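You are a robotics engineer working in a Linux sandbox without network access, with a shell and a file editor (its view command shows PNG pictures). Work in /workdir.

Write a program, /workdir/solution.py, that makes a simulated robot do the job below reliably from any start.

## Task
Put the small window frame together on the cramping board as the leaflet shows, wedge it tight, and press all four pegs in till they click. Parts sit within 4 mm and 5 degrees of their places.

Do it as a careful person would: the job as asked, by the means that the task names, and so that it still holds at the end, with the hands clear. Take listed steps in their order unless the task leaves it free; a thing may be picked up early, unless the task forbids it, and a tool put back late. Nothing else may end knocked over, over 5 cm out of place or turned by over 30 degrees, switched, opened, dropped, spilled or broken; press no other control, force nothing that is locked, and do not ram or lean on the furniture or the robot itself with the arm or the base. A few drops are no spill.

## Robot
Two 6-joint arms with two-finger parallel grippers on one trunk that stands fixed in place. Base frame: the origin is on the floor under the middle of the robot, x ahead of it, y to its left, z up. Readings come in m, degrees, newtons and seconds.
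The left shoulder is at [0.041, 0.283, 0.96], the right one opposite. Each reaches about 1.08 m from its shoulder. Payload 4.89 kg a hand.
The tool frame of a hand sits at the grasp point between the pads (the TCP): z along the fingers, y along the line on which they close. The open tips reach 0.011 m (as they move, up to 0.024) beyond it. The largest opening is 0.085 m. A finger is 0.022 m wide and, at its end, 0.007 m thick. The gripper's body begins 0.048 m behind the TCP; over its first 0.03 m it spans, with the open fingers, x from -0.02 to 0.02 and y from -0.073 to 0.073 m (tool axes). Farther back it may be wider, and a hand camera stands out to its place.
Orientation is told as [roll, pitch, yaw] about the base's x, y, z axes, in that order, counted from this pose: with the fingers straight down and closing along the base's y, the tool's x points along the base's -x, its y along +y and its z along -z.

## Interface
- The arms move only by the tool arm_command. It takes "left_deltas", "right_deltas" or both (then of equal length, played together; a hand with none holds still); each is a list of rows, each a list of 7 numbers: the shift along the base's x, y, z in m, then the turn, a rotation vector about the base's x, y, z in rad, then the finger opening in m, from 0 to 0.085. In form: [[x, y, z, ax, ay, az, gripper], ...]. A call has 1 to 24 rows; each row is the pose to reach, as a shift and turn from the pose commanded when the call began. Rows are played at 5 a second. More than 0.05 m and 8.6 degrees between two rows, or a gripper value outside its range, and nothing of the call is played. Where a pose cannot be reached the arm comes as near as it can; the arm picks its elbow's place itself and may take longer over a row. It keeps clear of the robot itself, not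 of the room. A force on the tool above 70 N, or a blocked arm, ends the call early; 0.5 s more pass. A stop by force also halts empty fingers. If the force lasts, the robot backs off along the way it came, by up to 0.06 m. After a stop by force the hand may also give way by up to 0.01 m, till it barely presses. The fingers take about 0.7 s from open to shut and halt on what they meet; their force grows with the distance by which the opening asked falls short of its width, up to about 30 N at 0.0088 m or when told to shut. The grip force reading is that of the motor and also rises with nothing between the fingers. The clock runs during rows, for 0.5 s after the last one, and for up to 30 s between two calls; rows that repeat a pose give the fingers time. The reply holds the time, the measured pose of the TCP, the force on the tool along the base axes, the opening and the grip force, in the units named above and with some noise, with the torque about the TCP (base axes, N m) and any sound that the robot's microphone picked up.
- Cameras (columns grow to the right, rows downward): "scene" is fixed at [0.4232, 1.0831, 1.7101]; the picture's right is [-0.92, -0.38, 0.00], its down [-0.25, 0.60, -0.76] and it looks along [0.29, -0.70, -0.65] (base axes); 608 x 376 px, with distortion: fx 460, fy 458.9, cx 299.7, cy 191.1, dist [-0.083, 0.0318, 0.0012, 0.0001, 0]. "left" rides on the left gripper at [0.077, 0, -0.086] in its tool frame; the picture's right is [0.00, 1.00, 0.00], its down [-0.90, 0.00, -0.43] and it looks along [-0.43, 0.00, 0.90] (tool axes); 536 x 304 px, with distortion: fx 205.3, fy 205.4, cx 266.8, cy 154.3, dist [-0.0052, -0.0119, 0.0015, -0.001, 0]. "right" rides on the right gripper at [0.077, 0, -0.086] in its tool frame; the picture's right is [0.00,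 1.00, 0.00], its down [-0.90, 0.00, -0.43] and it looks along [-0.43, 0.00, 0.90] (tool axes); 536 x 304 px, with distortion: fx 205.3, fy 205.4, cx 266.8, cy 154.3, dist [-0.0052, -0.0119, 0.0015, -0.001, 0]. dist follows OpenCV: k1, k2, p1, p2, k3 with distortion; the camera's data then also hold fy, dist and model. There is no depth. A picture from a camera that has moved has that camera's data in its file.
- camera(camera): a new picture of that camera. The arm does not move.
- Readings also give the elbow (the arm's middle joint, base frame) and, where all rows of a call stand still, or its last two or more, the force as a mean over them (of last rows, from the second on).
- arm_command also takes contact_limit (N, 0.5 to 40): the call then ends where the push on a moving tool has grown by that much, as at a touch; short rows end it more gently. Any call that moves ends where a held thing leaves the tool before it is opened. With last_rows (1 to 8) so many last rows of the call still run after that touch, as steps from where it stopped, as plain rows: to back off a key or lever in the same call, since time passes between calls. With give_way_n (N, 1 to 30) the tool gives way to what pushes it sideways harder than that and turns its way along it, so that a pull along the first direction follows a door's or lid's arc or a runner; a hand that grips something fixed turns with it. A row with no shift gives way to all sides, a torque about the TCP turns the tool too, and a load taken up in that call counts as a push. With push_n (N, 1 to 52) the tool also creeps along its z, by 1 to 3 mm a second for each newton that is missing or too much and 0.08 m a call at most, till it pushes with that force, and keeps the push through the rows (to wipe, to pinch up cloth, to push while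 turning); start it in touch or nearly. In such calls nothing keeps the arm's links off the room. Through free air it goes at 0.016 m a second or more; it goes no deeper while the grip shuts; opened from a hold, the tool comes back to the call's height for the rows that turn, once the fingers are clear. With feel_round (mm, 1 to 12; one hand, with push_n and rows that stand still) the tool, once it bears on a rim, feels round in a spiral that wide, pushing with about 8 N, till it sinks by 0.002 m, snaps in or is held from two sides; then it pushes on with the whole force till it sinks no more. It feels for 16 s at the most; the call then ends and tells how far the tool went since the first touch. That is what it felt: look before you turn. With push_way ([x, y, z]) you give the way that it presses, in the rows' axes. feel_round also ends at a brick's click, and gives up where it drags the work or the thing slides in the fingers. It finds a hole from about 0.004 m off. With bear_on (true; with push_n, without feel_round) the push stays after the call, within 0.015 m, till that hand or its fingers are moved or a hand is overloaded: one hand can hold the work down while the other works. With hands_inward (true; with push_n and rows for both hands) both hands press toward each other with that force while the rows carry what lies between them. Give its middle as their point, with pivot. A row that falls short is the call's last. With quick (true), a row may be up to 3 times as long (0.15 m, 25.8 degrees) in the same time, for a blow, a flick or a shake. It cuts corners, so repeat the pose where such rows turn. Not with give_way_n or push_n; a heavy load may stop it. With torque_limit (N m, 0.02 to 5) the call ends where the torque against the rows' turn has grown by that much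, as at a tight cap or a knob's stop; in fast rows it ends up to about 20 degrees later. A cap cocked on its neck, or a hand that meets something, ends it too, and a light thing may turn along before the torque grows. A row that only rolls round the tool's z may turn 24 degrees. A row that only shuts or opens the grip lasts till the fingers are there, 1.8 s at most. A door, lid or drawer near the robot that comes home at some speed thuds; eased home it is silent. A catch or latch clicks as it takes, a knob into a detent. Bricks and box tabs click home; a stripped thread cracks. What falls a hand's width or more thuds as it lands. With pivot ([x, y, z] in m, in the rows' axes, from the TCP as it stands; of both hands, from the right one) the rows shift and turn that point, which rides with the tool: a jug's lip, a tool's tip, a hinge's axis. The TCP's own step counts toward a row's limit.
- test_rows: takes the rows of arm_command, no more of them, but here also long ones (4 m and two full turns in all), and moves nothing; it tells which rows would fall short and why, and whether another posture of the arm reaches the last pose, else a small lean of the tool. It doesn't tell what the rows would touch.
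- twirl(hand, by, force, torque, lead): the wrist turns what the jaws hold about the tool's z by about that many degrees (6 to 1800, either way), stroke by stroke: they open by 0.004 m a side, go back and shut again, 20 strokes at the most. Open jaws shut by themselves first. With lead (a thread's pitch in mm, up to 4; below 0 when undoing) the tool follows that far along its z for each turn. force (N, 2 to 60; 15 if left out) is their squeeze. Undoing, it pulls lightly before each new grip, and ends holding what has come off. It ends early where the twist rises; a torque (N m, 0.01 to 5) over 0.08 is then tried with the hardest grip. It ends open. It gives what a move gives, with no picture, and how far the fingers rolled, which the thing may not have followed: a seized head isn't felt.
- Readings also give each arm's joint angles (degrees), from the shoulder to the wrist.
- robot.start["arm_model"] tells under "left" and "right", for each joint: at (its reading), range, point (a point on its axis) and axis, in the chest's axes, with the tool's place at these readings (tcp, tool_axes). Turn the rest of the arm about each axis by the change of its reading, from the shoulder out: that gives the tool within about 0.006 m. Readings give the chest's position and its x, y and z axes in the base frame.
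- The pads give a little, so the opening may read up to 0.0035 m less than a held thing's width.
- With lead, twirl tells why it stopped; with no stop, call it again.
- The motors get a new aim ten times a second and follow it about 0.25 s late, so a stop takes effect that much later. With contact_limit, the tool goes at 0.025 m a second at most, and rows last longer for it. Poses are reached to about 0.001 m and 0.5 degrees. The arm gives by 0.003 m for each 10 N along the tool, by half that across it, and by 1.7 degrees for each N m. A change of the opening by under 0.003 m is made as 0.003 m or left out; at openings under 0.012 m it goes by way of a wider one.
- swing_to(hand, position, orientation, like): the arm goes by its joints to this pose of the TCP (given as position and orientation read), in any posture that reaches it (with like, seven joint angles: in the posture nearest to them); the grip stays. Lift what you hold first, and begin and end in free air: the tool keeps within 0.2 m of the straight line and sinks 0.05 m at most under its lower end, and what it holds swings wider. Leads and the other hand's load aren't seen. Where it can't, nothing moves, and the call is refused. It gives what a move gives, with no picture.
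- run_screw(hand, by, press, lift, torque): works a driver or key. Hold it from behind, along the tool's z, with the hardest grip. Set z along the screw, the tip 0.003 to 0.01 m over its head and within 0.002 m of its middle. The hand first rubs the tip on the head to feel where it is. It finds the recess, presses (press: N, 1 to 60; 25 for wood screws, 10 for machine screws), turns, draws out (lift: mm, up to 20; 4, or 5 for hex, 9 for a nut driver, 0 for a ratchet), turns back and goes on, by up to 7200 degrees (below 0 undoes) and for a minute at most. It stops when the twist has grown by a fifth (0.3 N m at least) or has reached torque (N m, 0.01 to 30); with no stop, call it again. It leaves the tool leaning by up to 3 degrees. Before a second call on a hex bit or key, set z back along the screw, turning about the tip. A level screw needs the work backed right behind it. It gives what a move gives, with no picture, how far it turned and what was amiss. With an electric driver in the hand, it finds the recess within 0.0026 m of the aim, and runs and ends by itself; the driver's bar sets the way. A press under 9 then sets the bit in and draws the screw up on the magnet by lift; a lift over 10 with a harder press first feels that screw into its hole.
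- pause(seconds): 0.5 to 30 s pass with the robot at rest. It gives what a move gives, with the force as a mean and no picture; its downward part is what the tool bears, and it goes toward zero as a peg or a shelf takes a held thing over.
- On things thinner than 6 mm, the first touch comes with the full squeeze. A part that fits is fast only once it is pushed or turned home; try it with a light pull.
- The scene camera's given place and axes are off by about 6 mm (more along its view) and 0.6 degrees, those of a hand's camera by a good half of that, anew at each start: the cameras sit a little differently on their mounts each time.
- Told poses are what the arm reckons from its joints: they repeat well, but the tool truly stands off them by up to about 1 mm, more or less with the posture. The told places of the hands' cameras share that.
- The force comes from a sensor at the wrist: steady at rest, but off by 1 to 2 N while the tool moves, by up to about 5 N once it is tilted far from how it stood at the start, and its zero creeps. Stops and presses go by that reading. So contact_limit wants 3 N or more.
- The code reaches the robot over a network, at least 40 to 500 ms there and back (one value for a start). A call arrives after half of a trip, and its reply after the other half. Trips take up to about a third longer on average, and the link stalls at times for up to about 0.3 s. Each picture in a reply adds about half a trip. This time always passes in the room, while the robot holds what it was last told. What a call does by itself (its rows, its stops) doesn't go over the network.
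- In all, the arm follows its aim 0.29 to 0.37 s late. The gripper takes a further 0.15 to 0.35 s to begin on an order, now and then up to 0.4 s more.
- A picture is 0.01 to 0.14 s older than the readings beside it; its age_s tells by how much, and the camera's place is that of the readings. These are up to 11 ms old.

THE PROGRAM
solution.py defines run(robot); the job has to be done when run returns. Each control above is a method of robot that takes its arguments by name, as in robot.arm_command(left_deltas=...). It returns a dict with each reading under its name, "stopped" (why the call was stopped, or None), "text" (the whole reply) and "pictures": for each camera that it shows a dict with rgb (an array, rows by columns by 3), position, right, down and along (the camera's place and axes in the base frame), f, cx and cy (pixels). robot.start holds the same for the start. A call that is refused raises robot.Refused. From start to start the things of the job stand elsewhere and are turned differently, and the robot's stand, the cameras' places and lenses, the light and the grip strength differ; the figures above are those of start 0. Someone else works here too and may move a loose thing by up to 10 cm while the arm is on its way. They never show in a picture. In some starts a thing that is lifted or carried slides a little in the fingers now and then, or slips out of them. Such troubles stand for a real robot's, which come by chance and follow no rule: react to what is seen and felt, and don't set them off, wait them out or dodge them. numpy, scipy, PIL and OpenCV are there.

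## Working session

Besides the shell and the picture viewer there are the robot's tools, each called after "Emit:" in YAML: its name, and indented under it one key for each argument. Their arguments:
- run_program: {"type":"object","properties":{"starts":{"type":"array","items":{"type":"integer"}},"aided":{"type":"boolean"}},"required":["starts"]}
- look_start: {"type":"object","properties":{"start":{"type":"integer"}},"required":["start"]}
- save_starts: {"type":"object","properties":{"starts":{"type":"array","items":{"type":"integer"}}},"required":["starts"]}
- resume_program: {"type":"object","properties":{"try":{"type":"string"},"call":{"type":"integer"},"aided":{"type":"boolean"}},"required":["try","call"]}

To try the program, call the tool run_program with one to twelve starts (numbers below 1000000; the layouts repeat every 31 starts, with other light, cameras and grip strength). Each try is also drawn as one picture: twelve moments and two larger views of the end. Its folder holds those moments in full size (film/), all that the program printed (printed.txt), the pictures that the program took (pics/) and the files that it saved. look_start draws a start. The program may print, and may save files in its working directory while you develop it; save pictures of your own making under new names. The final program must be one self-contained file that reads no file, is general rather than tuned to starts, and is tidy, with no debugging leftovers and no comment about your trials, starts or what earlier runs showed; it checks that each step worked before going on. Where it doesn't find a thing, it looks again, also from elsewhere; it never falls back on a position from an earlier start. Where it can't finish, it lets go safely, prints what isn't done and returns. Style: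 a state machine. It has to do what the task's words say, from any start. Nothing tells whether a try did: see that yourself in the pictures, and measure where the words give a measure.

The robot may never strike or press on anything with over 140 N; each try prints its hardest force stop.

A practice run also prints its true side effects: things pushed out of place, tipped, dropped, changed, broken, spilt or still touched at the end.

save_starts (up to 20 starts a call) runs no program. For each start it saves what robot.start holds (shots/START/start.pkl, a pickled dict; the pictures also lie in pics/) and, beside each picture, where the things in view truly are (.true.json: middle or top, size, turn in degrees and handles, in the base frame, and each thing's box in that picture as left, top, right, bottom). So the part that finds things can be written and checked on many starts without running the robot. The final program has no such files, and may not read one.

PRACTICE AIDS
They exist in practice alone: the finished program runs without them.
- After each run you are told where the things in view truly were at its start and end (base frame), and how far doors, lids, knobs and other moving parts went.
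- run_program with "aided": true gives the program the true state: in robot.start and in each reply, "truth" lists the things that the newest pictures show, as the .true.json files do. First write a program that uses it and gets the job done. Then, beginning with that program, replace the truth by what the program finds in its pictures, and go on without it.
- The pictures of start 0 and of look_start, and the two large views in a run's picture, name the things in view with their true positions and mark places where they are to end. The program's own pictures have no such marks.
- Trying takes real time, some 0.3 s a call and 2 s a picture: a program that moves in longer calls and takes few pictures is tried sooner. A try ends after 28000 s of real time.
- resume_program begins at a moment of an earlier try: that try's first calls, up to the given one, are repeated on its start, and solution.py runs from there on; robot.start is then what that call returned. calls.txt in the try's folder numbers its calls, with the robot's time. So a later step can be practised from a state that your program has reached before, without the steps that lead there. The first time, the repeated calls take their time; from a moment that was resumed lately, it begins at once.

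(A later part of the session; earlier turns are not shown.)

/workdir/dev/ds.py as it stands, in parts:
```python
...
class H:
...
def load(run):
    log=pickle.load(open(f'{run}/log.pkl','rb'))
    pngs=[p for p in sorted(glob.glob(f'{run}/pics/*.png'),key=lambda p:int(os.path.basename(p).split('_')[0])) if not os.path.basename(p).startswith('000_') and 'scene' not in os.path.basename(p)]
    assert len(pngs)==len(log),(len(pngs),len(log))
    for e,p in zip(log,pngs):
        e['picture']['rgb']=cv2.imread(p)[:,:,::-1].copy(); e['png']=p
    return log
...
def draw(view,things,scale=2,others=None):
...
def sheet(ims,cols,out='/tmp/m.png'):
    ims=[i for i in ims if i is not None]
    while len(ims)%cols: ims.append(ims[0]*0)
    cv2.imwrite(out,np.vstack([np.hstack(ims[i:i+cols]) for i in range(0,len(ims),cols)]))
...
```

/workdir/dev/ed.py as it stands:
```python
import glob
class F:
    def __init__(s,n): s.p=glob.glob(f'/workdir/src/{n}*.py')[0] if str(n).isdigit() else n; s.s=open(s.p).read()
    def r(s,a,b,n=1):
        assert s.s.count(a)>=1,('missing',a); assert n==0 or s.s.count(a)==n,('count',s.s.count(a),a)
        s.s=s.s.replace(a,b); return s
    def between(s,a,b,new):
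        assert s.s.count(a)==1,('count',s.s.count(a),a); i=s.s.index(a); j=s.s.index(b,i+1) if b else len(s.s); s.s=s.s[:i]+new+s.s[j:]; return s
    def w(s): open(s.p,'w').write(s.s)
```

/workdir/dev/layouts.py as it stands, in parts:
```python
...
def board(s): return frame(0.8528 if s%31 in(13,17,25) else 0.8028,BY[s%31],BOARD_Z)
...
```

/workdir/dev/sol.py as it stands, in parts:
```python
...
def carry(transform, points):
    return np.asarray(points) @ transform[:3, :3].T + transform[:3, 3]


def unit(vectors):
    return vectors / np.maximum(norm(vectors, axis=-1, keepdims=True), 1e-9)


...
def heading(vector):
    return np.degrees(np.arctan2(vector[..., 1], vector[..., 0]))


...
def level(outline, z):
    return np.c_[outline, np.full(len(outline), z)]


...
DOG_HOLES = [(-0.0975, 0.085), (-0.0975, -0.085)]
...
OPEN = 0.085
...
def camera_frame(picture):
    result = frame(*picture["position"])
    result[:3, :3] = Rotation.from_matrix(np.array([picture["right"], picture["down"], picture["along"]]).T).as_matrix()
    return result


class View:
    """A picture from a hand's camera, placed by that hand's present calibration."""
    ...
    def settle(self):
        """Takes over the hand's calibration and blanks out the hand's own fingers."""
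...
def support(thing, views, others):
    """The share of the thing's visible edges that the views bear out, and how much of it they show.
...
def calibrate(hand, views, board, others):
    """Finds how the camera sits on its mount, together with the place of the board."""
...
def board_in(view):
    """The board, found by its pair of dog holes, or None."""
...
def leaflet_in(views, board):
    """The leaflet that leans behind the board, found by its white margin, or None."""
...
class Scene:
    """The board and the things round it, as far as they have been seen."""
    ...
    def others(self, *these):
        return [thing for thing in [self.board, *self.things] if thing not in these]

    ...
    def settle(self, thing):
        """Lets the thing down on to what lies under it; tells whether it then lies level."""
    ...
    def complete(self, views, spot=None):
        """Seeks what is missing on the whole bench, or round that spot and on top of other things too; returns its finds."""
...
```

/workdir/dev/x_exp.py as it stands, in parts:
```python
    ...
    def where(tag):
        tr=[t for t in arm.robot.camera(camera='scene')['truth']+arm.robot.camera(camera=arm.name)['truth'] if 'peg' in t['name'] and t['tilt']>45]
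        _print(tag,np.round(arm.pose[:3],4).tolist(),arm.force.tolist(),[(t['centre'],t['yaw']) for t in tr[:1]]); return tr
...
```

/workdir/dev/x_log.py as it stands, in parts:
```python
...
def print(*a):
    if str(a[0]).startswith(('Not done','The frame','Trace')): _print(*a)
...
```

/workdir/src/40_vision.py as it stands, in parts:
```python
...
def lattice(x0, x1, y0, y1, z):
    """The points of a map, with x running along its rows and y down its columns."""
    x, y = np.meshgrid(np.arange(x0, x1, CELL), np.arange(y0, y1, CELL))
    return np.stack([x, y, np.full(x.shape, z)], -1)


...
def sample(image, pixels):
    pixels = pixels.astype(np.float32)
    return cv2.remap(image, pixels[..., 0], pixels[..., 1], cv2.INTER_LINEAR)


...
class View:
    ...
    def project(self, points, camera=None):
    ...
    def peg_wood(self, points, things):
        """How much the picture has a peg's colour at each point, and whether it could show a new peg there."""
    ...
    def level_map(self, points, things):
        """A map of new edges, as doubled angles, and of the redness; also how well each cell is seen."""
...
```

Emit:
run_program:
  starts: [73,74,75,76,77,78,79,80,81,82,83,84]

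```text
start 73: the program ran to its end; ended at 1092 s after 515 calls; force stops 0; side effects: none; picture: runs/024_start73/film.png
truly, at the start (base frame, m): frame stile middle [0.783, 0.302, 0.755], turned -167.0 degrees; frame rail middle [0.726, -0.173, 0.755], turned -16.0 degrees; cramp wedge middle [0.753, 0.606, 0.752], turned -143.0 degrees; frame stile middle [0.885, 0.453, 0.755], turned 3.0 degrees; frame rail middle [0.715, -0.286, 0.755], turned -12.0 degrees; cramp wedge middle [0.882, 0.558, 0.752], turned -43.0 degrees; round dog middle [0.972, -0.057, 0.77], turned 83.0 degrees; round dog middle [0.95, -0.36, 0.77], turned 70.0 degrees; frame peg middle [0.917, -0.144, 0.773], turned -5.0 degrees; frame peg middle [0.913, -0.188, 0.773], turned -5.0 degrees; frame peg middle [0.91, -0.231, 0.773], turned -5.0 degrees; frame peg middle [0.906, -0.275, 0.773], turned -5.0 degrees; power switch middle [0.394, -0.62, 0.875], turned to 90.0 degrees (shut 0.0, open 90.0); planer plug middle [0.433, -0.56, 0.62], turned -90.0 degrees
truly, at the end (base frame, m): frame stile middle [0.758, 0.07, 0.777], turned -90.0 degrees; frame rail middle [0.833, -0.025, 0.777], turned 0.0 degrees; cramp wedge middle [0.728, 0.159, 0.774], turned -95.0 degrees; frame stile middle [0.908, 0.07, 0.777], turned 90.0 degrees; frame rail middle [0.833, 0.165, 0.777], turned 0.0 degrees; cramp wedge middle [0.728, -0.011, 0.774], turned -95.0 degrees; round dog middle [0.705, -0.015, 0.772], turned 109.0 degrees; round dog middle [0.705, 0.155, 0.772], turned 109.0 degrees; frame peg middle [0.903, 0.165, 0.791], turned 25.0 degrees; frame peg middle [0.763, 0.165, 0.791], turned 22.0 degrees; frame peg middle [0.763, -0.025, 0.791], turned 8.0 degrees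; frame peg middle [0.903, -0.025, 0.791], turned 45.0 degrees; power switch middle [0.394, -0.62, 0.875], turned to 90.0 degrees (shut 0.0, open 90.0); planer plug middle [0.433, -0.56, 0.62], turned -90.0 degrees
truly, parts that move: power switch turns from 0 (shut) to 90 (open) degrees: 90 at the start, 90 to 90 on the way, 90 at the end
The frame is together, wedged and pegged.

start 74: the program ran to its end; ended at 788 s after 417 calls; force stops 0; side effects: none; picture: runs/024_start74/film.png
truly, at the start (base frame, m): frame stile middle [0.847, 0.148, 0.755], turned 169.0 degrees; frame rail middle [0.75, -0.347, 0.755], turned -2.0 degrees; cramp wedge middle [0.658, 0.333, 0.752], turned -104.0 degrees; frame stile middle [0.781, 0.238, 0.755], turned -178.0 degrees; frame rail middle [0.776, -0.499, 0.755], turned 56.0 degrees; cramp wedge middle [0.768, 0.36, 0.752], turned -115.0 degrees; round dog middle [0.977, -0.297, 0.77], turned 82.0 degrees; round dog middle [1.002, -0.449, 0.77], turned -163.0 degrees; frame peg middle [0.884, -0.301, 0.773], turned 1.0 degrees; frame peg middle [0.885, -0.345, 0.773], turned 1.0 degrees; frame peg middle [0.886, -0.389, 0.773], turned 1.0 degrees; frame peg middle [0.887, -0.433, 0.773], turned 1.0 degrees
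truly, at the end (base frame, m): frame stile middle [0.908, -0.08, 0.777], turned 90.0 degrees; frame rail middle [0.833, 0.015, 0.777], turned 0.0 degrees; cramp wedge middle [0.728, 0.007, 0.774], turned -95.0 degrees; frame stile middle [0.758, -0.08, 0.777], turned -90.0 degrees; frame rail middle [0.833, -0.175, 0.777], turned 0.0 degrees; cramp wedge middle [0.728, -0.163, 0.774], turned -95.0 degrees; round dog middle [0.705, 0.005, 0.772], turned 107.0 degrees; round dog middle [0.705, -0.165, 0.772], turned -137.0 degrees; frame peg middle [0.763, 0.015, 0.791], turned 40.0 degrees; frame peg middle [0.903, 0.015, 0.791], turned 37.0 degrees; frame peg middle [0.903, -0.175, 0.791], turned 14.0 degrees; frame peg middle [0.763, -0.175, 0.791], turned 18.0 degrees; baluster middle [0.738, 0.63, 0.829], turned -90.0 degrees; drilled block middle [0.738, 0.63, 0.752], turned -90.0 degrees
The frame is together, wedged and pegged.

start 75: the program did not end by itself; ended at 69 s after 37 calls; force stops 0; side effects: none; picture: runs/024_start75/film.png
truly, at the start (base frame, m): frame stile middle [0.862, 0.13, 0.755], turned 176.0 degrees; frame rail middle [0.793, -0.424, 0.755], turned 0.0 degrees; cramp wedge middle [0.76, 0.298, 0.752], turned -130.0 degrees; frame stile middle [0.826, 0.196, 0.755], turned -179.0 degrees; frame rail middle [0.759, -0.565, 0.755], turned 7.0 degrees; cramp wedge middle [1.039, 0.263, 0.752], turned -68.0 degrees; round dog middle [0.919, -0.599, 0.77], turned -90.0 degrees; round dog middle [1.073, -0.418, 0.77], turned -117.0 degrees; frame peg middle [0.937, -0.337, 0.773], turned 0.0 degrees; frame peg middle [0.936, -0.381, 0.773], turned 0.0 degrees; frame peg middle [0.936, -0.425, 0.773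], turned 0.0 degrees; frame peg middle [0.936, -0.469, 0.773], turned 0.0 degrees; peg block middle [0.96, -0.403, 0.752], turned -90.0 degrees
truly, at the end (base frame, m): frame stile middle [0.862, 0.13, 0.755], turned 176.0 degrees; frame rail middle [0.793, -0.424, 0.755], turned 0.0 degrees; cramp wedge middle [0.76, 0.298, 0.752], turned -130.0 degrees; frame stile middle [0.826, 0.196, 0.755], turned -179.0 degrees; frame rail middle [0.759, -0.565, 0.755], turned 7.0 degrees; cramp wedge middle [1.039, 0.263, 0.752], turned -68.0 degrees; round dog middle [0.919, -0.599, 0.77], turned -90.0 degrees; round dog middle [1.073, -0.418, 0.77], turned -117.0 degrees; frame peg middle [0.937, -0.337, 0.773], turned 0.0 degrees; frame peg middle [0.936, -0.381, 0.773], turned 0.0 degrees; frame peg middle [0.936, -0.425, 0.773], turned 0.0 degrees; frame peg middle [0.936, -0.469, 0.773], turned 0.0 degrees; peg block middle [0.96, -0.403, 0.752], turned -90.0 degrees; leaflet middle [1.143, -0.071, 0.873], turned -95.0 degrees; baluster middle [0.788, 0.58, 0.829], turned -90.0 degrees
truly, parts that move: power switch turns from 0 (shut) to 90 (open) degrees: 90 at the start, 90 to 90 on the way, 90 at the end

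start 76: the program ran to its end; ended at 831 s after 420 calls; force stops 0; side effects: none; picture: runs/024_start76/film.png
truly, at the start (base frame, m): frame stile middle [0.883, 0.308, 0.755], turned -170.0 degrees; frame rail middle [0.748, -0.153, 0.755], turned -1.0 degrees; cramp wedge middle [0.728, 0.565, 0.752], turned 156.0 degrees; frame stile middle [0.874, 0.404, 0.755], turned -178.0 degrees; frame rail middle [0.777, -0.32, 0.755], turned -123.0 degrees; cramp wedge middle [0.89, 0.491, 0.752], turned 147.0 degrees; round dog middle [0.663, -0.347, 0.77], turned -29.0 degrees; round dog middle [1.092, -0.227, 0.77], turned 104.0 degrees; frame peg middle [0.886, -0.184, 0.773], turned -2.0 degrees; frame peg middle [0.885, -0.228, 0.773], turned -2.0 degrees; frame peg middle [0.883, -0.272, 0.773], turned -2.0 degrees; frame peg middle [0.881, -0.316, 0.773], turned -2.0 degrees; peg block middle [0.908, -0.251, 0.752], turned -92.0 degrees
truly, at the end (base frame, m): frame stile middle [0.758, 0.069, 0.777], turned -90.0 degrees; frame rail middle [0.833, -0.026, 0.777], turned 0.0 degrees; cramp wedge middle [0.728, -0.013, 0.774], turned -95.0 degrees; frame stile middle [0.908, 0.069, 0.777], turned 90.0 degrees; frame rail middle [0.833, 0.164, 0.777], turned -180.0 degrees; cramp wedge middle [0.728, 0.158, 0.774], turned -94.0 degrees; round dog middle [0.705, 0.155, 0.772], turned 12.0 degrees; round dog middle [0.705, -0.015, 0.772], turned 124.0 degrees; frame peg middle [0.903, 0.164, 0.791], turned 24.0 degrees; frame peg middle [0.763, 0.164, 0.791], turned 20.0 degrees; frame peg middle [0.903, -0.026, 0.791], turned 12.0 degrees; frame peg middle [0.763, -0.026, 0.791], turned 13.0 degrees; power switch middle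 [0.394, -0.62, 0.875], turned to 90.0 degrees (shut 0.0, open 90.0); planer plug middle [0.433, -0.56, 0.62], turned -90.0 degrees
truly, parts that move: power switch turns from 0 (shut) to 90 (open) degrees: 90 at the start, 90 to 90 on the way, 90 at the end
The frame is together, wedged and pegged.

start 77: the program ran to its end; ended at 889 s after 412 calls; force stops 0; side effects: none; picture: runs/024_start77/film.png
truly, at the start (base frame, m): frame stile middle [0.914, 0.254, 0.755], turned -177.0 degrees; frame rail middle [0.74, -0.199, 0.755], turned 7.0 degrees; cramp wedge middle [0.68, 0.229, 0.752], turned 163.0 degrees; frame stile middle [0.773, 0.469, 0.755], turned -68.0 degrees; frame rail middle [0.814, -0.344, 0.755], turned 91.0 degrees; cramp wedge middle [0.932, 0.374, 0.752], turned 120.0 degrees; round dog middle [0.917, -0.448, 0.77], turned -98.0 degrees; round dog middle [1.038, -0.317, 0.77], turned 63.0 degrees; frame peg middle [0.889, -0.224, 0.773], turned 0.0 degrees; frame peg middle [0.889, -0.268, 0.773], turned 0.0 degrees; frame peg middle [0.889, -0.312, 0.773], turned 0.0 degrees; frame peg middle [0.889, -0.356, 0.773], turned 0.0 degrees
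truly, at the end (base frame, m): frame stile middle [0.908, 0.02, 0.777], turned 90.0 degrees; frame rail middle [0.833, -0.074, 0.777], turned 0.0 degrees; cramp wedge middle [0.728, 0.108, 0.774], turned -95.0 degrees; frame stile middle [0.758, 0.022, 0.777], turned -90.0 degrees; frame rail middle [0.833, 0.116, 0.777], turned 180.0 degrees; cramp wedge middle [0.728, -0.063, 0.774], turned -95.0 degrees; round dog middle [0.705, 0.105, 0.772], turned -53.0 degrees; round dog middle [0.705, -0.065, 0.772], turned 87.0 degrees; frame peg middle [0.903, -0.075, 0.791], turned 4.0 degrees; frame peg middle [0.903, 0.115, 0.791], turned 28.0 degrees; frame peg middle [0.763, 0.117, 0.791], turned 33.0 degrees; frame peg middle [0.763, -0.073, 0.791], turned 22.0 degrees; power switch middle [0.394, -0.67, 0.875], turned to 90.0 degrees (shut 0.0, open 90.0); planer plug middle [0.433, -0.61, 0.62], turned -90.0 degrees
truly, parts that move: power switch turns from 0 (shut) to 90 (open) degrees: 90 at the start, 90 to 90 on the way, 90 at the end
The frame is together, wedged and pegged.

start 78: the program ran to its end; ended at 976 s after 422 calls; force stops 0; side effects: none; picture: runs/024_start78/film.png
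truly, at the start (base frame, m): frame stile middle [0.846, 0.211, 0.755], turned 171.0 degrees; frame rail middle [0.712, -0.233, 0.755], turned 0.0 degrees; cramp wedge middle [0.827, 0.471, 0.752], turned -57.0 degrees; frame stile middle [0.82, 0.316, 0.755], turned 176.0 degrees; frame rail middle [0.804, -0.494, 0.755], turned -11.0 degrees; cramp wedge middle [1.019, 0.398, 0.752], turned 27.0 degrees; round dog middle [0.986, -0.367, 0.77], turned -164.0 degrees; round dog middle [0.98, -0.288, 0.752], turned -81.0 degrees; frame peg middle [0.846, -0.267, 0.773], turned 10.0 degrees; frame peg middle [0.853, -0.31, 0.773], turned 10.0 degrees; frame peg middle [0.861, -0.353, 0.773], turned 10.0 degrees; frame peg middle [0.868, -0.397, 0.773], turned 10.0 degrees; peg block middle [0.881, -0.328, 0.752], turned -80.0 degrees
truly, at the end (base frame, m): frame stile middle [0.908, -0.03, 0.777], turned 90.0 degrees; frame rail middle [0.833, -0.125, 0.777], turned 0.0 degrees; cramp wedge middle [0.728, 0.058, 0.774], turned -95.0 degrees; frame stile middle [0.758, -0.03, 0.777], turned -90.0 degrees; frame rail middle [0.833, 0.065, 0.777], turned 0.0 degrees; cramp wedge middle [0.728, -0.113, 0.774], turned -95.0 degrees; round dog middle [0.705, 0.055, 0.772], turned -138.0 degrees; round dog middle [0.705, -0.115, 0.772], turned -26.0 degrees; frame peg middle [0.903, 0.065, 0.791], turned 40.0 degrees; frame peg middle [0.903, -0.125, 0.791], turned 22.0 degrees; frame peg middle [0.763, 0.065, 0.791], turned 40.0 degrees; frame peg middle [0.763, -0.125, 0.791], turned 25.0 degrees; power switch middle [0.394, -0.72, 0.875], turned to 90.0 degrees (shut 0.0, open 90.0); baluster middle [0.738, 0.68, 0.829], turned -90.0 degrees; planer plug middle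 [0.433, -0.66, 0.62], turned -90.0 degrees
truly, parts that move: power switch turns from 0 (shut) to 90 (open) degrees: 90 at the start, 90 to 90 on the way, 90 at the end
The frame is together, wedged and pegged.

start 79: the program ran to its end; ended at 1076 s after 461 calls; force stops 0; side effects: none; picture: runs/024_start79/film.png
truly, at the start (base frame, m): frame stile middle [0.862, 0.256, 0.755], turned -7.0 degrees; frame rail middle [0.797, -0.225, 0.755], turned 1.0 degrees; cramp wedge middle [0.962, 0.508, 0.752], turned 85.0 degrees; frame stile middle [0.912, 0.382, 0.755], turned 179.0 degrees; frame rail middle [0.777, -0.35, 0.755], turned -22.0 degrees; cramp wedge middle [0.837, 0.516, 0.752], turned 36.0 degrees; round dog middle [0.965, -0.428, 0.77], turned 117.0 degrees; round dog middle [1.045, -0.41, 0.77], turned -101.0 degrees; frame peg middle [0.932, -0.212, 0.773], turned 0.0 degrees; frame peg middle [0.932, -0.256, 0.773], turned 0.0 degrees; frame peg middle [0.932, -0.3, 0.773], turned 0.0 degrees; frame peg middle [0.933, -0.344, 0.773], turned 0.0 degrees
truly, at the end (base frame, m): frame stile middle [0.808, 0.02, 0.777], turned -90.0 degrees; frame rail middle [0.883, 0.115, 0.777], turned 0.0 degrees; cramp wedge middle [0.778, -0.062, 0.774], turned -95.0 degrees; frame stile middle [0.958, 0.02, 0.777], turned 90.0 degrees; frame rail middle [0.883, -0.075, 0.777], turned 0.0 degrees; cramp wedge middle [0.778, 0.107, 0.774], turned -95.0 degrees; round dog middle [0.755, 0.105, 0.772], turned 162.0 degrees; round dog middle [0.755, -0.065, 0.772], turned -70.0 degrees; frame peg middle [0.953, 0.115, 0.791], turned 22.0 degrees; frame peg middle [0.953, -0.075, 0.791], turned 4.0 degrees; frame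 peg middle [0.813, -0.075, 0.791], turned 4.0 degrees; frame peg middle [0.813, 0.115, 0.791], turned 40.0 degrees; power switch middle [0.444, -0.67, 0.875], turned to 90.0 degrees (shut 0.0, open 90.0); planer plug middle [0.483, -0.61, 0.62], turned -90.0 degrees
truly, parts that move: power switch turns from 0 (shut) to 90 (open) degrees: 90 at the start, 90 to 90 on the way, 90 at the end
The frame is together, wedged and pegged.

start 80: the program ran to its end; ended at 880 s after 431 calls; force stops 0; side effects: none; picture: runs/024_start80/film.png
truly, at the start (base frame, m): frame stile middle [0.793, 0.189, 0.755], turned -179.0 degrees; frame rail middle [0.717, -0.292, 0.755], turned 13.0 degrees; cramp wedge middle [0.905, 0.435, 0.752], turned -1.0 degrees; frame stile middle [0.892, 0.277, 0.755], turned 1.0 degrees; frame rail middle [0.739, -0.405, 0.755], turned 15.0 degrees; cramp wedge middle [0.735, 0.413, 0.752], turned -12.0 degrees; round dog middle [0.868, -0.253, 0.752], turned 7.0 degrees; round dog middle [0.997, -0.384, 0.77], turned -178.0 degrees; frame peg middle [0.881, -0.324, 0.773], turned 1.0 degrees; frame peg middle [0.882, -0.368, 0.773], turned 1.0 degrees; frame peg middle [0.883, -0.412, 0.773], turned 1.0 degrees; frame peg middle [0.885, -0.456, 0.773], turned 1.0 degrees
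truly, at the end (base frame, m): frame stile middle [0.758, -0.029, 0.777], turned -90.0 degrees; frame rail middle [0.833, 0.066, 0.777], turned 0.0 degrees; cramp wedge middle [0.728, 0.058, 0.774], turned -95.0 degrees; frame stile middle [0.908, -0.03, 0.777], turned 90.0 degrees; frame rail middle [0.833, -0.124, 0.777], turned 0.0 degrees; cramp wedge middle [0.728, -0.113, 0.774], turned -95.0 degrees; round dog middle [0.705, -0.115, 0.772], turned 97.0 degrees; round dog middle [0.705, 0.055, 0.772], turned -138.0 degrees; frame peg middle [0.903, 0.065, 0.791], turned 42.0 degrees; frame peg middle [0.903, -0.125, 0.791], turned 28.0 degrees; frame peg middle [0.763, 0.066, 0.791], turned 27.0 degrees; planer plug middle [0.433, -0.66, 0.62], turned -90.0 degrees
truly, parts that move: power switch turns from 0 (shut) to 90 (open) degrees: 90 at the start, 90 to 90 on the way, 90 at the end
The frame is together, wedged and pegged.

start 81: the program ran to its end; ended at 928 s after 437 calls; force stops 0; side effects: none; picture: runs/024_start81/film.png
truly, at the start (base frame, m): frame stile middle [0.857, 0.139, 0.755], turned 178.0 degrees; frame rail middle [0.732, -0.301, 0.755], turned -174.0 degrees; cramp wedge middle [0.827, 0.332, 0.752], turned -70.0 degrees; frame stile middle [0.882, 0.222, 0.755], turned -177.0 degrees; frame rail middle [0.766, -0.468, 0.755], turned 84.0 degrees; cramp wedge middle [0.703, 0.318, 0.752], turned -91.0 degrees; round dog middle [0.706, -0.438, 0.77], turned -172.0 degrees; round dog middle [0.833, -0.458, 0.77], turned 176.0 degrees; frame peg middle [0.932, -0.343, 0.773], turned -16.0 degrees; frame peg middle [0.919, -0.385, 0.773], turned -16.0 degrees; frame peg middle [0.907, -0.427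, 0.773], turned -16.0 degrees; frame peg middle [0.894, -0.469, 0.773], turned -16.0 degrees
truly, at the end (base frame, m): frame stile middle [0.758, -0.079, 0.777], turned -90.0 degrees; frame rail middle [0.833, -0.174, 0.777], turned 180.0 degrees; cramp wedge middle [0.728, 0.007, 0.774], turned -95.0 degrees; frame stile middle [0.908, -0.08, 0.777], turned 90.0 degrees; frame rail middle [0.833, 0.016, 0.777], turned 0.0 degrees; cramp wedge middle [0.728, -0.161, 0.774], turned -95.0 degrees; round dog middle [0.705, 0.005, 0.772], turned -128.0 degrees; round dog middle [0.705, -0.165, 0.772], turned -164.0 degrees; frame peg middle [0.903, -0.175, 0.791], turned -2.0 degrees; frame peg middle [0.763, 0.016, 0.791], turned 11.0 degrees; frame peg middle [0.763, -0.174, 0.791], turned 11.0 degrees; frame peg middle [0.903, 0.015, 0.791], turned 11.0 degrees
The frame is together, wedged and pegged.

start 82: the program ran to its end; ended at 1012 s after 443 calls; force stops 0; side effects: none; picture: runs/024_start82/film.png
truly, at the start (base frame, m): frame stile middle [0.786, 0.171, 0.755], turned 180.0 degrees; frame rail middle [0.702, -0.304, 0.755], turned -1.0 degrees; cramp wedge middle [0.709, 0.38, 0.752], turned -88.0 degrees; frame stile middle [0.808, 0.247, 0.755], turned 180.0 degrees; frame rail middle [0.71, -0.473, 0.755], turned 54.0 degrees; cramp wedge middle [0.927, 0.334, 0.752], turned -54.0 degrees; round dog middle [1.049, -0.475, 0.77], turned -144.0 degrees; round dog middle [0.825, -0.457, 0.77], turned -35.0 degrees; frame peg middle [0.94, -0.313, 0.773], turned -19.0 degrees; frame peg middle [0.926, -0.355, 0.773], turned -19.0 degrees; frame peg middle [0.912, -0.396, 0.773], turned -19.0 degrees; frame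 peg middle [0.898, -0.438, 0.773], turned -19.0 degrees
truly, at the end (base frame, m): frame stile middle [0.908, -0.08, 0.777], turned 90.0 degrees; frame rail middle [0.833, -0.175, 0.777], turned 0.0 degrees; cramp wedge middle [0.728, -0.163, 0.774], turned -95.0 degrees; frame stile middle [0.758, -0.08, 0.777], turned -90.0 degrees; frame rail middle [0.833, 0.015, 0.777], turned 0.0 degrees; cramp wedge middle [0.728, 0.007, 0.774], turned -95.0 degrees; round dog middle [0.705, -0.165, 0.772], turned -116.0 degrees; round dog middle [0.705, 0.005, 0.772], turned 12.0 degrees; frame peg middle [0.903, 0.015, 0.791], turned 15.0 degrees; frame peg middle [0.903, -0.175, 0.791], turned -2.0 degrees; frame peg middle [0.763, -0.175, 0.791], turned -6.0 degrees; frame peg middle [0.763, 0.015, 0.791], turned 16.0 degrees; baluster middle [0.738, 0.63, 0.829], turned -90.0 degrees; drilled block middle [0.738, 0.63, 0.752], turned -90.0 degrees
truly, parts that move: power switch turns from 0 (shut) to 90 (open) degrees: 90 at the start, 90 to 90 on the way, 90 at the end
The frame is together, wedged and pegged.

start 83: the program ran to its end; ended at 845 s after 404 calls; force stops 0; side effects: none; picture: runs/024_start83/film.png
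truly, at the start (base frame, m): frame stile middle [0.821, 0.217, 0.755], turned -179.0 degrees; frame rail middle [0.919, -0.476, 0.755], turned 163.0 degrees; cramp wedge middle [0.71, 0.46, 0.752], turned 12.0 degrees; frame stile middle [0.776, 0.287, 0.755], turned 180.0 degrees; frame rail middle [0.852, -0.305, 0.755], turned -91.0 degrees; cramp wedge middle [0.904, 0.368, 0.752], turned -23.0 degrees; round dog middle [0.663, -0.311, 0.77], turned 176.0 degrees; round dog middle [0.713, -0.377, 0.77], turned -95.0 degrees; frame peg middle [0.926, -0.238, 0.773], turned 2.0 degrees; frame peg middle [0.927, -0.282, 0.773], turned 2.0 degrees; frame peg middle [0.929, -0.326, 0.773], turned 2.0 degrees; frame peg middle [0.931, -0.37, 0.773], turned 2.0 degrees; peg block middle [0.952, -0.303, 0.752], turned -88.0 degrees
truly, at the end (base frame, m): frame stile middle [0.758, -0.03, 0.777], turned -90.0 degrees; frame rail middle [0.833, 0.065, 0.777], turned 180.0 degrees; cramp wedge middle [0.728, 0.058, 0.774], turned -95.0 degrees; frame stile middle [0.908, -0.03, 0.777], turned 90.0 degrees; frame rail middle [0.833, -0.125, 0.777], turned 180.0 degrees; cramp wedge middle [0.727, -0.113, 0.774], turned -95.0 degrees; round dog middle [0.705, 0.055, 0.772], turned -161.0 degrees; round dog middle [0.705, -0.115, 0.772], turned -64.0 degrees; frame peg middle [0.903, 0.065, 0.791], turned 23.0 degrees; frame peg middle [0.763, -0.125, 0.791], turned 15.0 degrees; frame peg middle [0.763, 0.065, 0.791], turned 32.0 degrees; frame peg middle [0.903, -0.125, 0.791], turned 20.0 degrees; planer plug middle [0.433, -0.66, 0.62], turned -90.0 degrees
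truly, parts that move: power switch turns from 0 (shut) to 90 (open) degrees: 90 at the start, 90 to 90 on the way, 90 at the end
The frame is together, wedged and pegged.

start 84: the program ran to its end; ended at 976 s after 459 calls; force stops 0; side effects: none; picture: runs/024_start84/film.png
truly, at the start (base frame, m): frame stile middle [0.802, 0.191, 0.755], turned -176.0 degrees; frame rail middle [0.739, -0.465, 0.755], turned 22.0 degrees; cramp wedge middle [0.772, 0.468, 0.752], turned 104.0 degrees; frame stile middle [0.817, 0.294, 0.755], turned -180.0 degrees; frame rail middle [0.719, -0.367, 0.755], turned -1.0 degrees; cramp wedge middle [0.924, 0.417, 0.752], turned -5.0 degrees; round dog middle [0.997, -0.288, 0.77], turned 75.0 degrees; round dog middle [0.775, -0.251, 0.77], turned 86.0 degrees; frame peg middle [0.879, -0.308, 0.773], turned 6.0 degrees; frame peg middle [0.884, -0.351, 0.773], turned 6.0 degrees; frame peg middle [0.888, -0.395, 0.773], turned 6.0 degrees; frame peg middle [0.893, -0.439, 0.773], turned 6.0 degrees; peg block middle [0.91, -0.371, 0.752], turned -84.0 degrees
truly, at the end (base frame, m): frame stile middle [0.758, -0.03, 0.777], turned -90.0 degrees; frame rail middle [0.833, -0.125, 0.777], turned 0.0 degrees; cramp wedge middle [0.728, -0.112, 0.774], turned -95.0 degrees; frame stile middle [0.908, -0.031, 0.777], turned 90.0 degrees; frame rail middle [0.833, 0.065, 0.777], turned 0.0 degrees; cramp wedge middle [0.727, 0.057, 0.774], turned -95.0 degrees; round dog middle [0.705, -0.115, 0.772], turned 95.0 degrees; round dog middle [0.705, 0.055, 0.772], turned 114.0 degrees; frame peg middle [0.763, -0.125, 0.791], turned 21.0 degrees; frame peg middle [0.903, 0.064, 0.791],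 turned 43.0 degrees; frame peg middle [0.763, 0.065, 0.791], turned 35.0 degrees; frame peg middle [0.903, -0.126, 0.791], turned 26.0 degrees; baluster middle [0.738, 0.68, 0.829], turned -90.0 degrees; planer plug middle [0.433, -0.66, 0.62], turned -90.0 degrees
truly, parts that move: power switch turns from 0 (shut) to 90 (open) degrees: 90 at the start, 90 to 90 on the way, 90 at the end
The frame is together, wedged and pegged.
```

```bash
cd /workdir/runs/024_start75 && ls -la . && cat printed.txt | tail -20; tail -5 calls.txt; ls pics | tail -4; cd ..; grep -c TROUBLE 024_*/trace.txt; grep -h "cpu" 024_*/trace.txt | sed 's/.*cpu/cpu/'
```

```text
total 1604
drwxr-xr-x   4 agent agent    4096 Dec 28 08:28 .
drwxr-xr-x 103 agent agent    4096 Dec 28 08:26 ..
-rw-r--r--   1 agent agent     718 Jan  1  1970 calls.txt
drwxr-xr-x   2 agent agent    4096 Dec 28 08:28 film
-rw-r--r--   1 agent agent 1513890 Jan  1  1970 film.png
drwxr-xr-x   2 agent agent    4096 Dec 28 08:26 pics
-rw-r--r--   1 agent agent       0 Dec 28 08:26 printed.txt
-rw-r--r--   1 agent agent  104583 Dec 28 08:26 solution.py
33 63.3 s camera
34 65.6 s arm_command
35 65.8 s camera
36 68.2 s arm_command
37 68.5 s camera
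044_right.json
044_right.png
047_right.json
047_right.png
024_start73/trace.txt:2
024_start74/trace.txt:0
024_start76/trace.txt:0
024_start77/trace.txt:0
024_start78/trace.txt:0
024_start79/trace.txt:2
024_start80/trace.txt:1
024_start81/trace.txt:0
024_start82/trace.txt:1
024_start83/trace.txt:0
024_start84/trace.txt:3
cpu 151
cpu 95
cpu 97
cpu 95
cpu 137
cpu 114
cpu 105
cpu 103
cpu 107
cpu 99
cpu 126
```

```bash
cd /workdir/dev && cat ds.py | head -60; ls ../runs/024_start75/pics; free -m; cat /sys/fs/cgroup/memory.max 2>/dev/null; cat /sys/fs/cgroup/memory.events 2>/dev/null; dmesg 2>/dev/null | tail -5; ulimit -a | grep -i mem
```

```text
import pickle,glob,os,sys,time
sys.path.insert(0,'/workdir/dev')
from layouts import *
class H:
    def __init__(s,name): s.name=name; s.mount=np.eye(4); s.calibrated=False; s.grey=np.zeros(3); s.held=None; s.side=1 if name=='left' else -1
def load(run):
    log=pickle.load(open(f'{run}/log.pkl','rb'))
    pngs=[p for p in sorted(glob.glob(f'{run}/pics/*.png'),key=lambda p:int(os.path.basename(p).split('_')[0])) if not os.path.basename(p).startswith('000_') and 'scene' not in os.path.basename(p)]
    assert len(pngs)==len(log),(len(pngs),len(log))
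    for e,p in zip(log,pngs):
        e['picture']['rgb']=cv2.imread(p)[:,:,::-1].copy(); e['png']=p
    return log
def views(log):
    hands={n:H(n) for n in('left','right')}
    return hands,[View(hands[e['hand']],e['picture'],e['tool'],e['opening']) for e in log]
def start_of(run): return int(run.rsplit('start',1)[1])
def draw(view,things,scale=2,others=None):
    im=cv2.resize(np.ascontiguousarray(view.picture['rgb'][:,:,::-1]),None,fx=scale,fy=scale,interpolation=cv2.INTER_CUBIC)
    for t in things:
        idx=view.visible_edges(t,[o for o in (others or things) if o is not t])
        if len(idx):
            for p in view.project(carry(t.pose,t.shape.points[idx])):
                x,y=(p+0.5)*scale-0.5
                cv2.circle(im,(int(round(x)),int(round(y))),0,(0,0,255),-1)
    return im
RUNS=sorted(glob.glob('/workdir/runs/011_*')+glob.glob('/workdir/runs/012_*'))
def prepared(run):
    log=load(run); hands,vs=views(log); n0=len(vs)-14
    b=[b for b in map(board_in,vs[:n0]) if b][0]
    for h,own in(('left',vs[n0:n0+4]),('right',vs[n0+7:n0+11])):
        calibrate(hands[h],own,b,[])
    for v in vs: v.settle()
    sc=Scene(b)
    tr=[]
    for e in log:
        for t in e['truth']:
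            if not any(o['name']==t['name'] and np.allclose(o['centre'],t['centre'],atol=.003) for o in tr): tr.append(t)
    return sc,vs[n0:],tr,log[n0:]
NAME={v:k for k,v in SH.items()}
def errs(th,tr):
    c=[t for t in tr if t['name']==NAME.get(th.shape)]
    if not c: return None
    t=min(c,key=lambda t:norm(np.array(t['centre'])-th.middle))
    d=(th.middle-t['centre'])*1000
    dy=wrap(heading(th.pose[:3,0])-t['yaw']) if th.shape not in(DOG,PEG) else 0
    if th.shape is RAIL: dy=(dy+90)%180-90
    return np.r_[d,dy]
BYNAME={s.name:s for s in (LEAFLET,STILE,RAIL,BLOCK,WEDGE,DOG,PEG,BOARD)}
def crop(v,th,others=(),r=40,scale=4,overlay=True):
    im=draw(v,[th] if overlay else [],scale,list(others) or None); c=v.project(th.middle[None])[0]*scale
    im=cv2.copyMakeBorder(im,*[r*scale]*4,0); x,y=int(c[0])+r*scale,int(c[1])+r*scale
    if not(r*scale<=x<im.shape[1]-r*scale and r*scale<=y<im.shape[0]-r*scale): return None
    return im[y-r*scale:y+r*scale,x-r*scale:x+r*scale]
def sheet(ims,cols,out='/tmp/m.png'):
    ims=[i for i in ims if i is not None]
    while len(ims)%cols: ims.append(ims[0]*0)
    cv2.imwrite(out,np.vstack([np.hstack(ims[i:i+cols]) for i in range(0,len(ims),cols)]))
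def grey_of(log,hand):
    e0=log[0].setdefault('_g',{})
    if hand not in e0:
000_left.json
000_left.png
000_right.json
000_right.png
000_scene.json
000_scene.png
005_left.json
005_left.png
008_left.json
008_left.png
010_left.json
010_left.png
013_left.json
013_left.png
015_left.json
015_left.png
018_left.json
018_left.png
020_left.json
020_left.png
023_left.json
023_left.png
025_left.json
025_left.png
029_right.json
029_right.png
032_right.json
032_right.png
034_right.json
034_right.png
037_right.json
037_right.png
039_right.json
039_right.png
042_right.json
042_right.png
044_right.json
044_right.png
047_right.json
047_right.png
               total        used        free      shared  buff/cache   available
Mem:            3984         370        3503          13         344        3614
Swap:              0           0           0
max locked memory           (kbytes, -l) 8192
max memory size             (kbytes, -m) unlimited
virtual memory              (kbytes, -v) unlimited
```

```bash
cd /workdir/dev && export OMP_NUM_THREADS=1 && cat > t_mem.py <<'E'
from ds import *
import json,resource
run='/workdir/runs/'+sys.argv[1]
def mem(w): print(w,resource.getrusage(resource.RUSAGE_SELF).ru_maxrss//1024,'MB',round(time.process_time(),1),'s',flush=True)
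ref=pickle.load(open('/workdir/runs/024_start74/log.pkl','rb'))
lens={e['hand']:inv(e['tool'])@camera_frame(e['picture']) for e in ref[:20]}
hands={n:H(n) for n in('left','right')}; vs=[]
for p in sorted(glob.glob(run+'/pics/*.png'))[3:20]:
    pic=json.load(open(p[:-3]+'json')); pic['rgb']=cv2.imread(p)[:,:,::-1].copy(); h=p[:-4].split('_')[-1]
    vs.append(View(hands[h],pic,camera_frame(pic)@inv(lens[h]),OPEN))
mem('loaded'); b=board_in(vs[0]); vs=vs[1:]
for h,own in(('left',vs[:4]),('right',vs[8:12])): calibrate(hands[h],own,b,[])
for v in vs: v.settle()
sc=Scene(b); mem('cal'); sc.things=[leaflet_in(vs,b)]; mem('leaflet')
for n in('stray_pegs','lying','standing'):
    def w(n=n,f=getattr(Scene,n)):
        def g(self,*a):
            mem(n+' '+getattr(a[0],'name','')); r=list(f(self,*a)); print('   ',sorted([(round(float(s),2),np.round(t.middle,3).tolist()) for s,t in r])[::-1][:4]); return r
        setattr(Scene,n,g)
    w()
sc.complete(vs); mem('done'); print([t.shape.name for t in sc.things])
E
python t_mem.py 024_start75
```

```text
loaded 199 MB 1.0 s
cal 208 MB 1.4 s
leaflet 208 MB 2.1 s
standing stile 208 MB 2.1 s
    []
lying stile 208 MB 2.1 s
    [(0.84, [0.862, 0.13, 0.755]), (0.84, [0.862, 0.13, 0.755]), (0.76, [0.826, 0.196, 0.755]), (0.76, [0.826, 0.196, 0.755])]
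standing rail 377 MB 7.0 s
    []
lying rail 377 MB 7.0 s
    [(0.63, [0.753, -0.565, 0.755]), (0.5, [0.789, -0.423, 0.755]), (0.0, [0.783, -0.562, 0.755]), (0.0, [0.759, -0.423, 0.755])]
lying rail 377 MB 9.7 s
    [(0.5, [0.789, -0.423, 0.755]), (0.0, [1.024, 0.254, 0.755]), (0.0, [1.023, 0.256, 0.755]), (0.0, [0.759, -0.423, 0.755])]
standing peg block 377 MB 12.6 s
    []
lying peg block 377 MB 12.6 s
    [(0.63, [0.957, -0.403, 0.752]), (0.63, [0.957, -0.403, 0.752]), (0.48, [0.957, -0.403, 0.752]), (0.48, [0.957, -0.403, 0.752])]
standing peg 377 MB 17.0 s
    [(0.5, [0.934, -0.379, 0.772]), (0.49, [0.935, -0.335, 0.773]), (0.45, [0.933, -0.468, 0.773]), (0.42, [0.933, -0.423, 0.773])]
stray_pegs  377 MB 17.6 s
    [(0.61, [0.667, -0.693, 0.745]), (0.61, [0.667, -0.694, 0.745]), (0.56, [1.041, 0.236, 0.745]), (0.55, [1.041, 0.236, 0.745])]
standing wedge 1843 MB 27.9 s
    []
lying wedge 1843 MB 27.9 s
    [(0.94, [0.76, 0.299, 0.752]), (0.83, [1.039, 0.263, 0.752]), (0.6, [1.039, 0.262, 0.752]), (0.57, [0.759, 0.298, 0.752])]
standing dog 1843 MB 31.2 s
    [(0.0, [0.757, -0.046, 0.777]), (0.0, [0.754, -0.214, 0.777])]
lying dog 1843 MB 31.4 s
    [(0.78, [1.345, 0.156, 0.752]), (0.75, [1.073, -0.421, 0.77]), (0.68, [0.785, 0.564, 0.752]), (0.64, [0.915, -0.602, 0.77])]
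done 1843 MB 35.9 s
['leaflet', 'stile', 'stile', 'rail', 'peg block', 'wedge', 'wedge', 'dog', 'dog']
```

```bash
cd /workdir/dev && export OMP_NUM_THREADS=1 && sed '/^sc=Scene/,$d' t_mem.py > /tmp/d.py && cat >> /tmp/d.py <<'E'
np.set_printoptions(suppress=True,linewidth=200,precision=4)
for h in hands.values(): print(h.name,h.mount[:3,3],Rotation.from_matrix(h.mount[:3,:3]).as_rotvec(degrees=True))
print(b.middle,heading(b.axis),[round(support(b,[v],[])[0],2) for v in vs])
sheet([draw(v,[b],1.5) for v in vs[8:12]+vs[12:14]],2,'/workdir/v/m.png')
E
PYTHONPATH=. python /tmp/d.py 024_start75
```

```text
Traceback (most recent call last):
  File "/tmp/d.py", line 1, in <module>
    from ds import *
  File "/workdir/dev/ds.py", line 3, in <module>
    from layouts import *
  File "/workdir/dev/layouts.py", line 2, in <module>
    from sol import *
  File "/workdir/dev/sol.py", line 9, in <module>
    import cv2
ModuleNotFoundError: No module named 'cv2'
```

View /workdir/v/m.png

```text
The path /workdir/v/m.png does not exist. Please provide a valid path.
```

```bash
cd /workdir/dev && export OMP_NUM_THREADS=1 && echo $PYTHONPATH; cp /tmp/d.py t_cal2.py; python t_cal2.py 024_start75
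```

```text
loaded 199 MB 0.9 s
left [ 0.002   0.0014 -0.0036] [0.0671 0.2857 0.1416]
right [ 0.0038 -0.003   0.0058] [-1.2054 -0.9818  0.6326]
[ 0.8529 -0.1308  0.762 ] -0.828704092501772 [np.float64(0.71), np.float64(0.8), np.float64(0.65), np.float64(0.65), np.float64(0.57), np.float64(0.53), np.float64(0.17), np.float64(0.3), np.float64(0.33), np.float64(0.63), np.float64(0.35), np.float64(0.37), np.float64(0.81), np.float64(0.84), np.float64(0.74), np.float64(0.09)]
```

View /workdir/v/m.png

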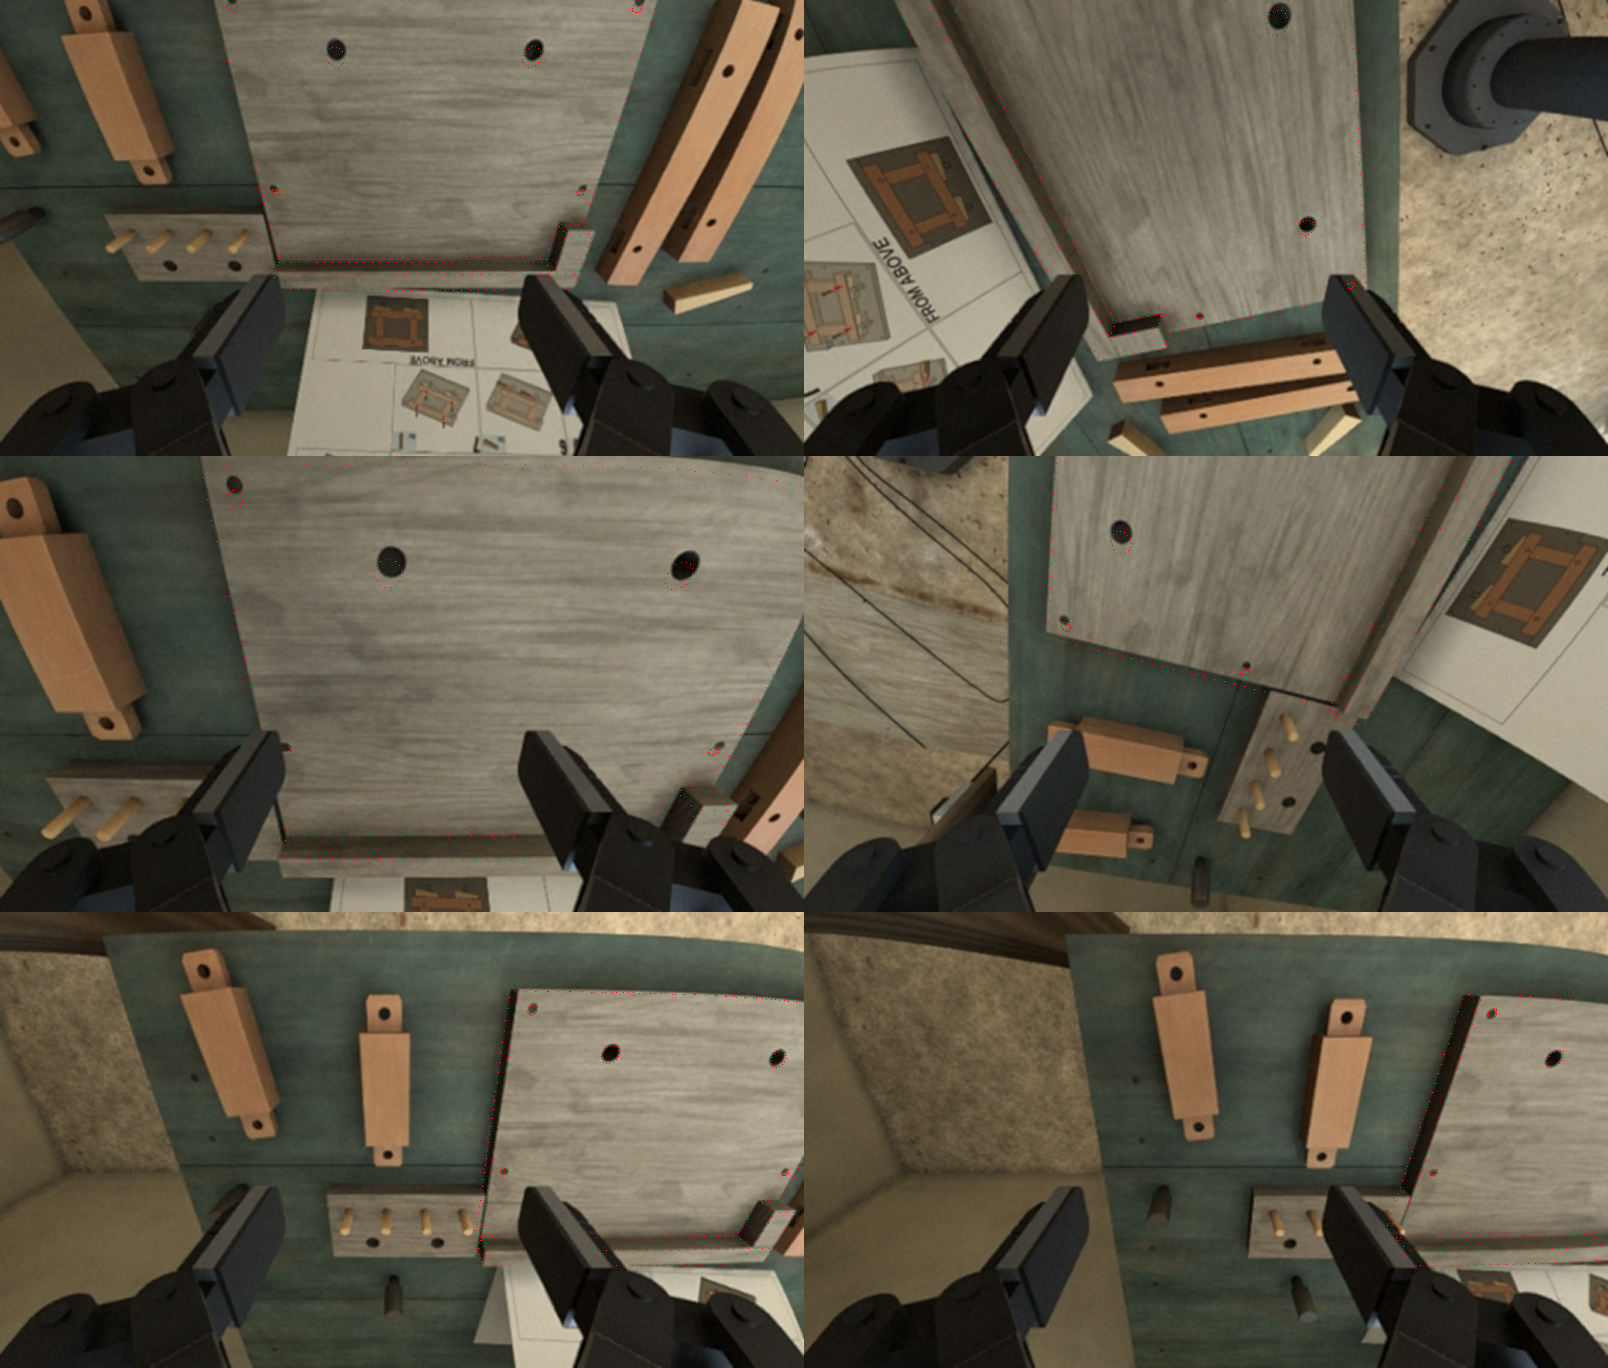

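```bash
cd /workdir/dev && export OMP_NUM_THREADS=1 && python - <<'E'
from ed import F
f=F(40)
f.r('''        return sample(wood * free, pixels), sample(free, pixels)''','''        return np.array([sample(wood * free, pixels), sample(free, pixels)])''')
f.r('''"""A map of new edges, as doubled angles, and of the redness; also how well each cell is seen."""''','''"""A map of new edges, as doubled angles, and of the redness, weighted by how well each cell is seen; and that weight."""''')
f.between('''        return (np.dstack([unit(doubled) * strength''','''    def visible_edges''','''        redness = sample(self.colour, pixels)[..., 0] - self.hand.grey[0]
        weight = sample(free, pixels) / norm(points - self.eye, axis=-1) ** 3
        return np.dstack([unit(doubled) * strength[..., None], redness, np.ones_like(redness)]) * weight[..., None]

    def dog_holes(self, board):
        """Seeks the dark middle of each dog hole: the board's points, and the picture's axes, places and clarities."""
        points = level(DOG_HOLES, 0.0)
        round_about = lattice(-0.024, 0.024, -0.024, 0.024, 0.0)
        marks = []
        for point in points:
            pixels = self.project(carry(board.pose, point + round_about))
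            light = cv2.GaussianBlur(sample(self.colour, pixels)[..., 1], (0, 0), 2.0)
            darkest = np.unravel_index(np.where(sample(self.free, pixels), light, np.inf).argmin(), light.shape)
            is_clear = np.median(light) - light[darkest] > 0.4 and sample(self.free, pixels).mean() > 0.6
            marks += [np.r_[point, axis, pixels[darkest] @ axis, is_clear] for axis in np.eye(2)]
        return np.split(np.array(marks), [3, 5], 1)

''')
f.w()
f=F(50)
f.r('''        maps = [view.level_map(points, self.others()) for view in views]
        fused = np.float32(sum(layers * weight for layers, weight in maps) / (1.0 + sum(weight for _, weight in maps)))
''','''        fused = sum(view.level_map(points, self.others()) for view in views)
        fused = np.float32(fused[..., :3] / (1.0 + fused[..., 3:]))
''')
f.r('''        wood, seen = np.sum([view.peg_wood(np.vstack(layers), self.things) for view in views], 0)
        weights = ((wood / np.maximum(seen, 2.0)) ** 4).reshape(layers.shape[:3])
''','''        wood, seen = np.stack([sum(view.peg_wood(layer, self.things) for view in views) for layer in layers], 1)
        weights = (wood / np.maximum(seen, 2.0)) ** 4
''')
f.w()
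E
grep -n "def calibrate" -A24 ../src/40_vision.py | head -5; ls ../runs | cut -d_ -f1 | uniq -c | tr '\n' ' '
```

```text
239:def calibrate(hand, views, board, others):
240-    """Finds how the camera sits on its mount, together with the place of the board."""
241-    spread = np.array([0.003, 0.003, 0.003, 0.4, 0.4, 0.4, 0.01, 0.01, 1.0])
242-    start, change = board.pose, np.zeros(9)
243-    for reach in (5.0, 4.0, 3.0, 2.0, 1.5, 1.0, 1.0):
      1 002       1 004       1 005       1 006       1 007       1 008       1 009       4 010       2 011      10 012       2 013       3 014       6 015       8 016      10 017      10 018       1 019      12 020      12 021       1 022       1 023      12 024 
```

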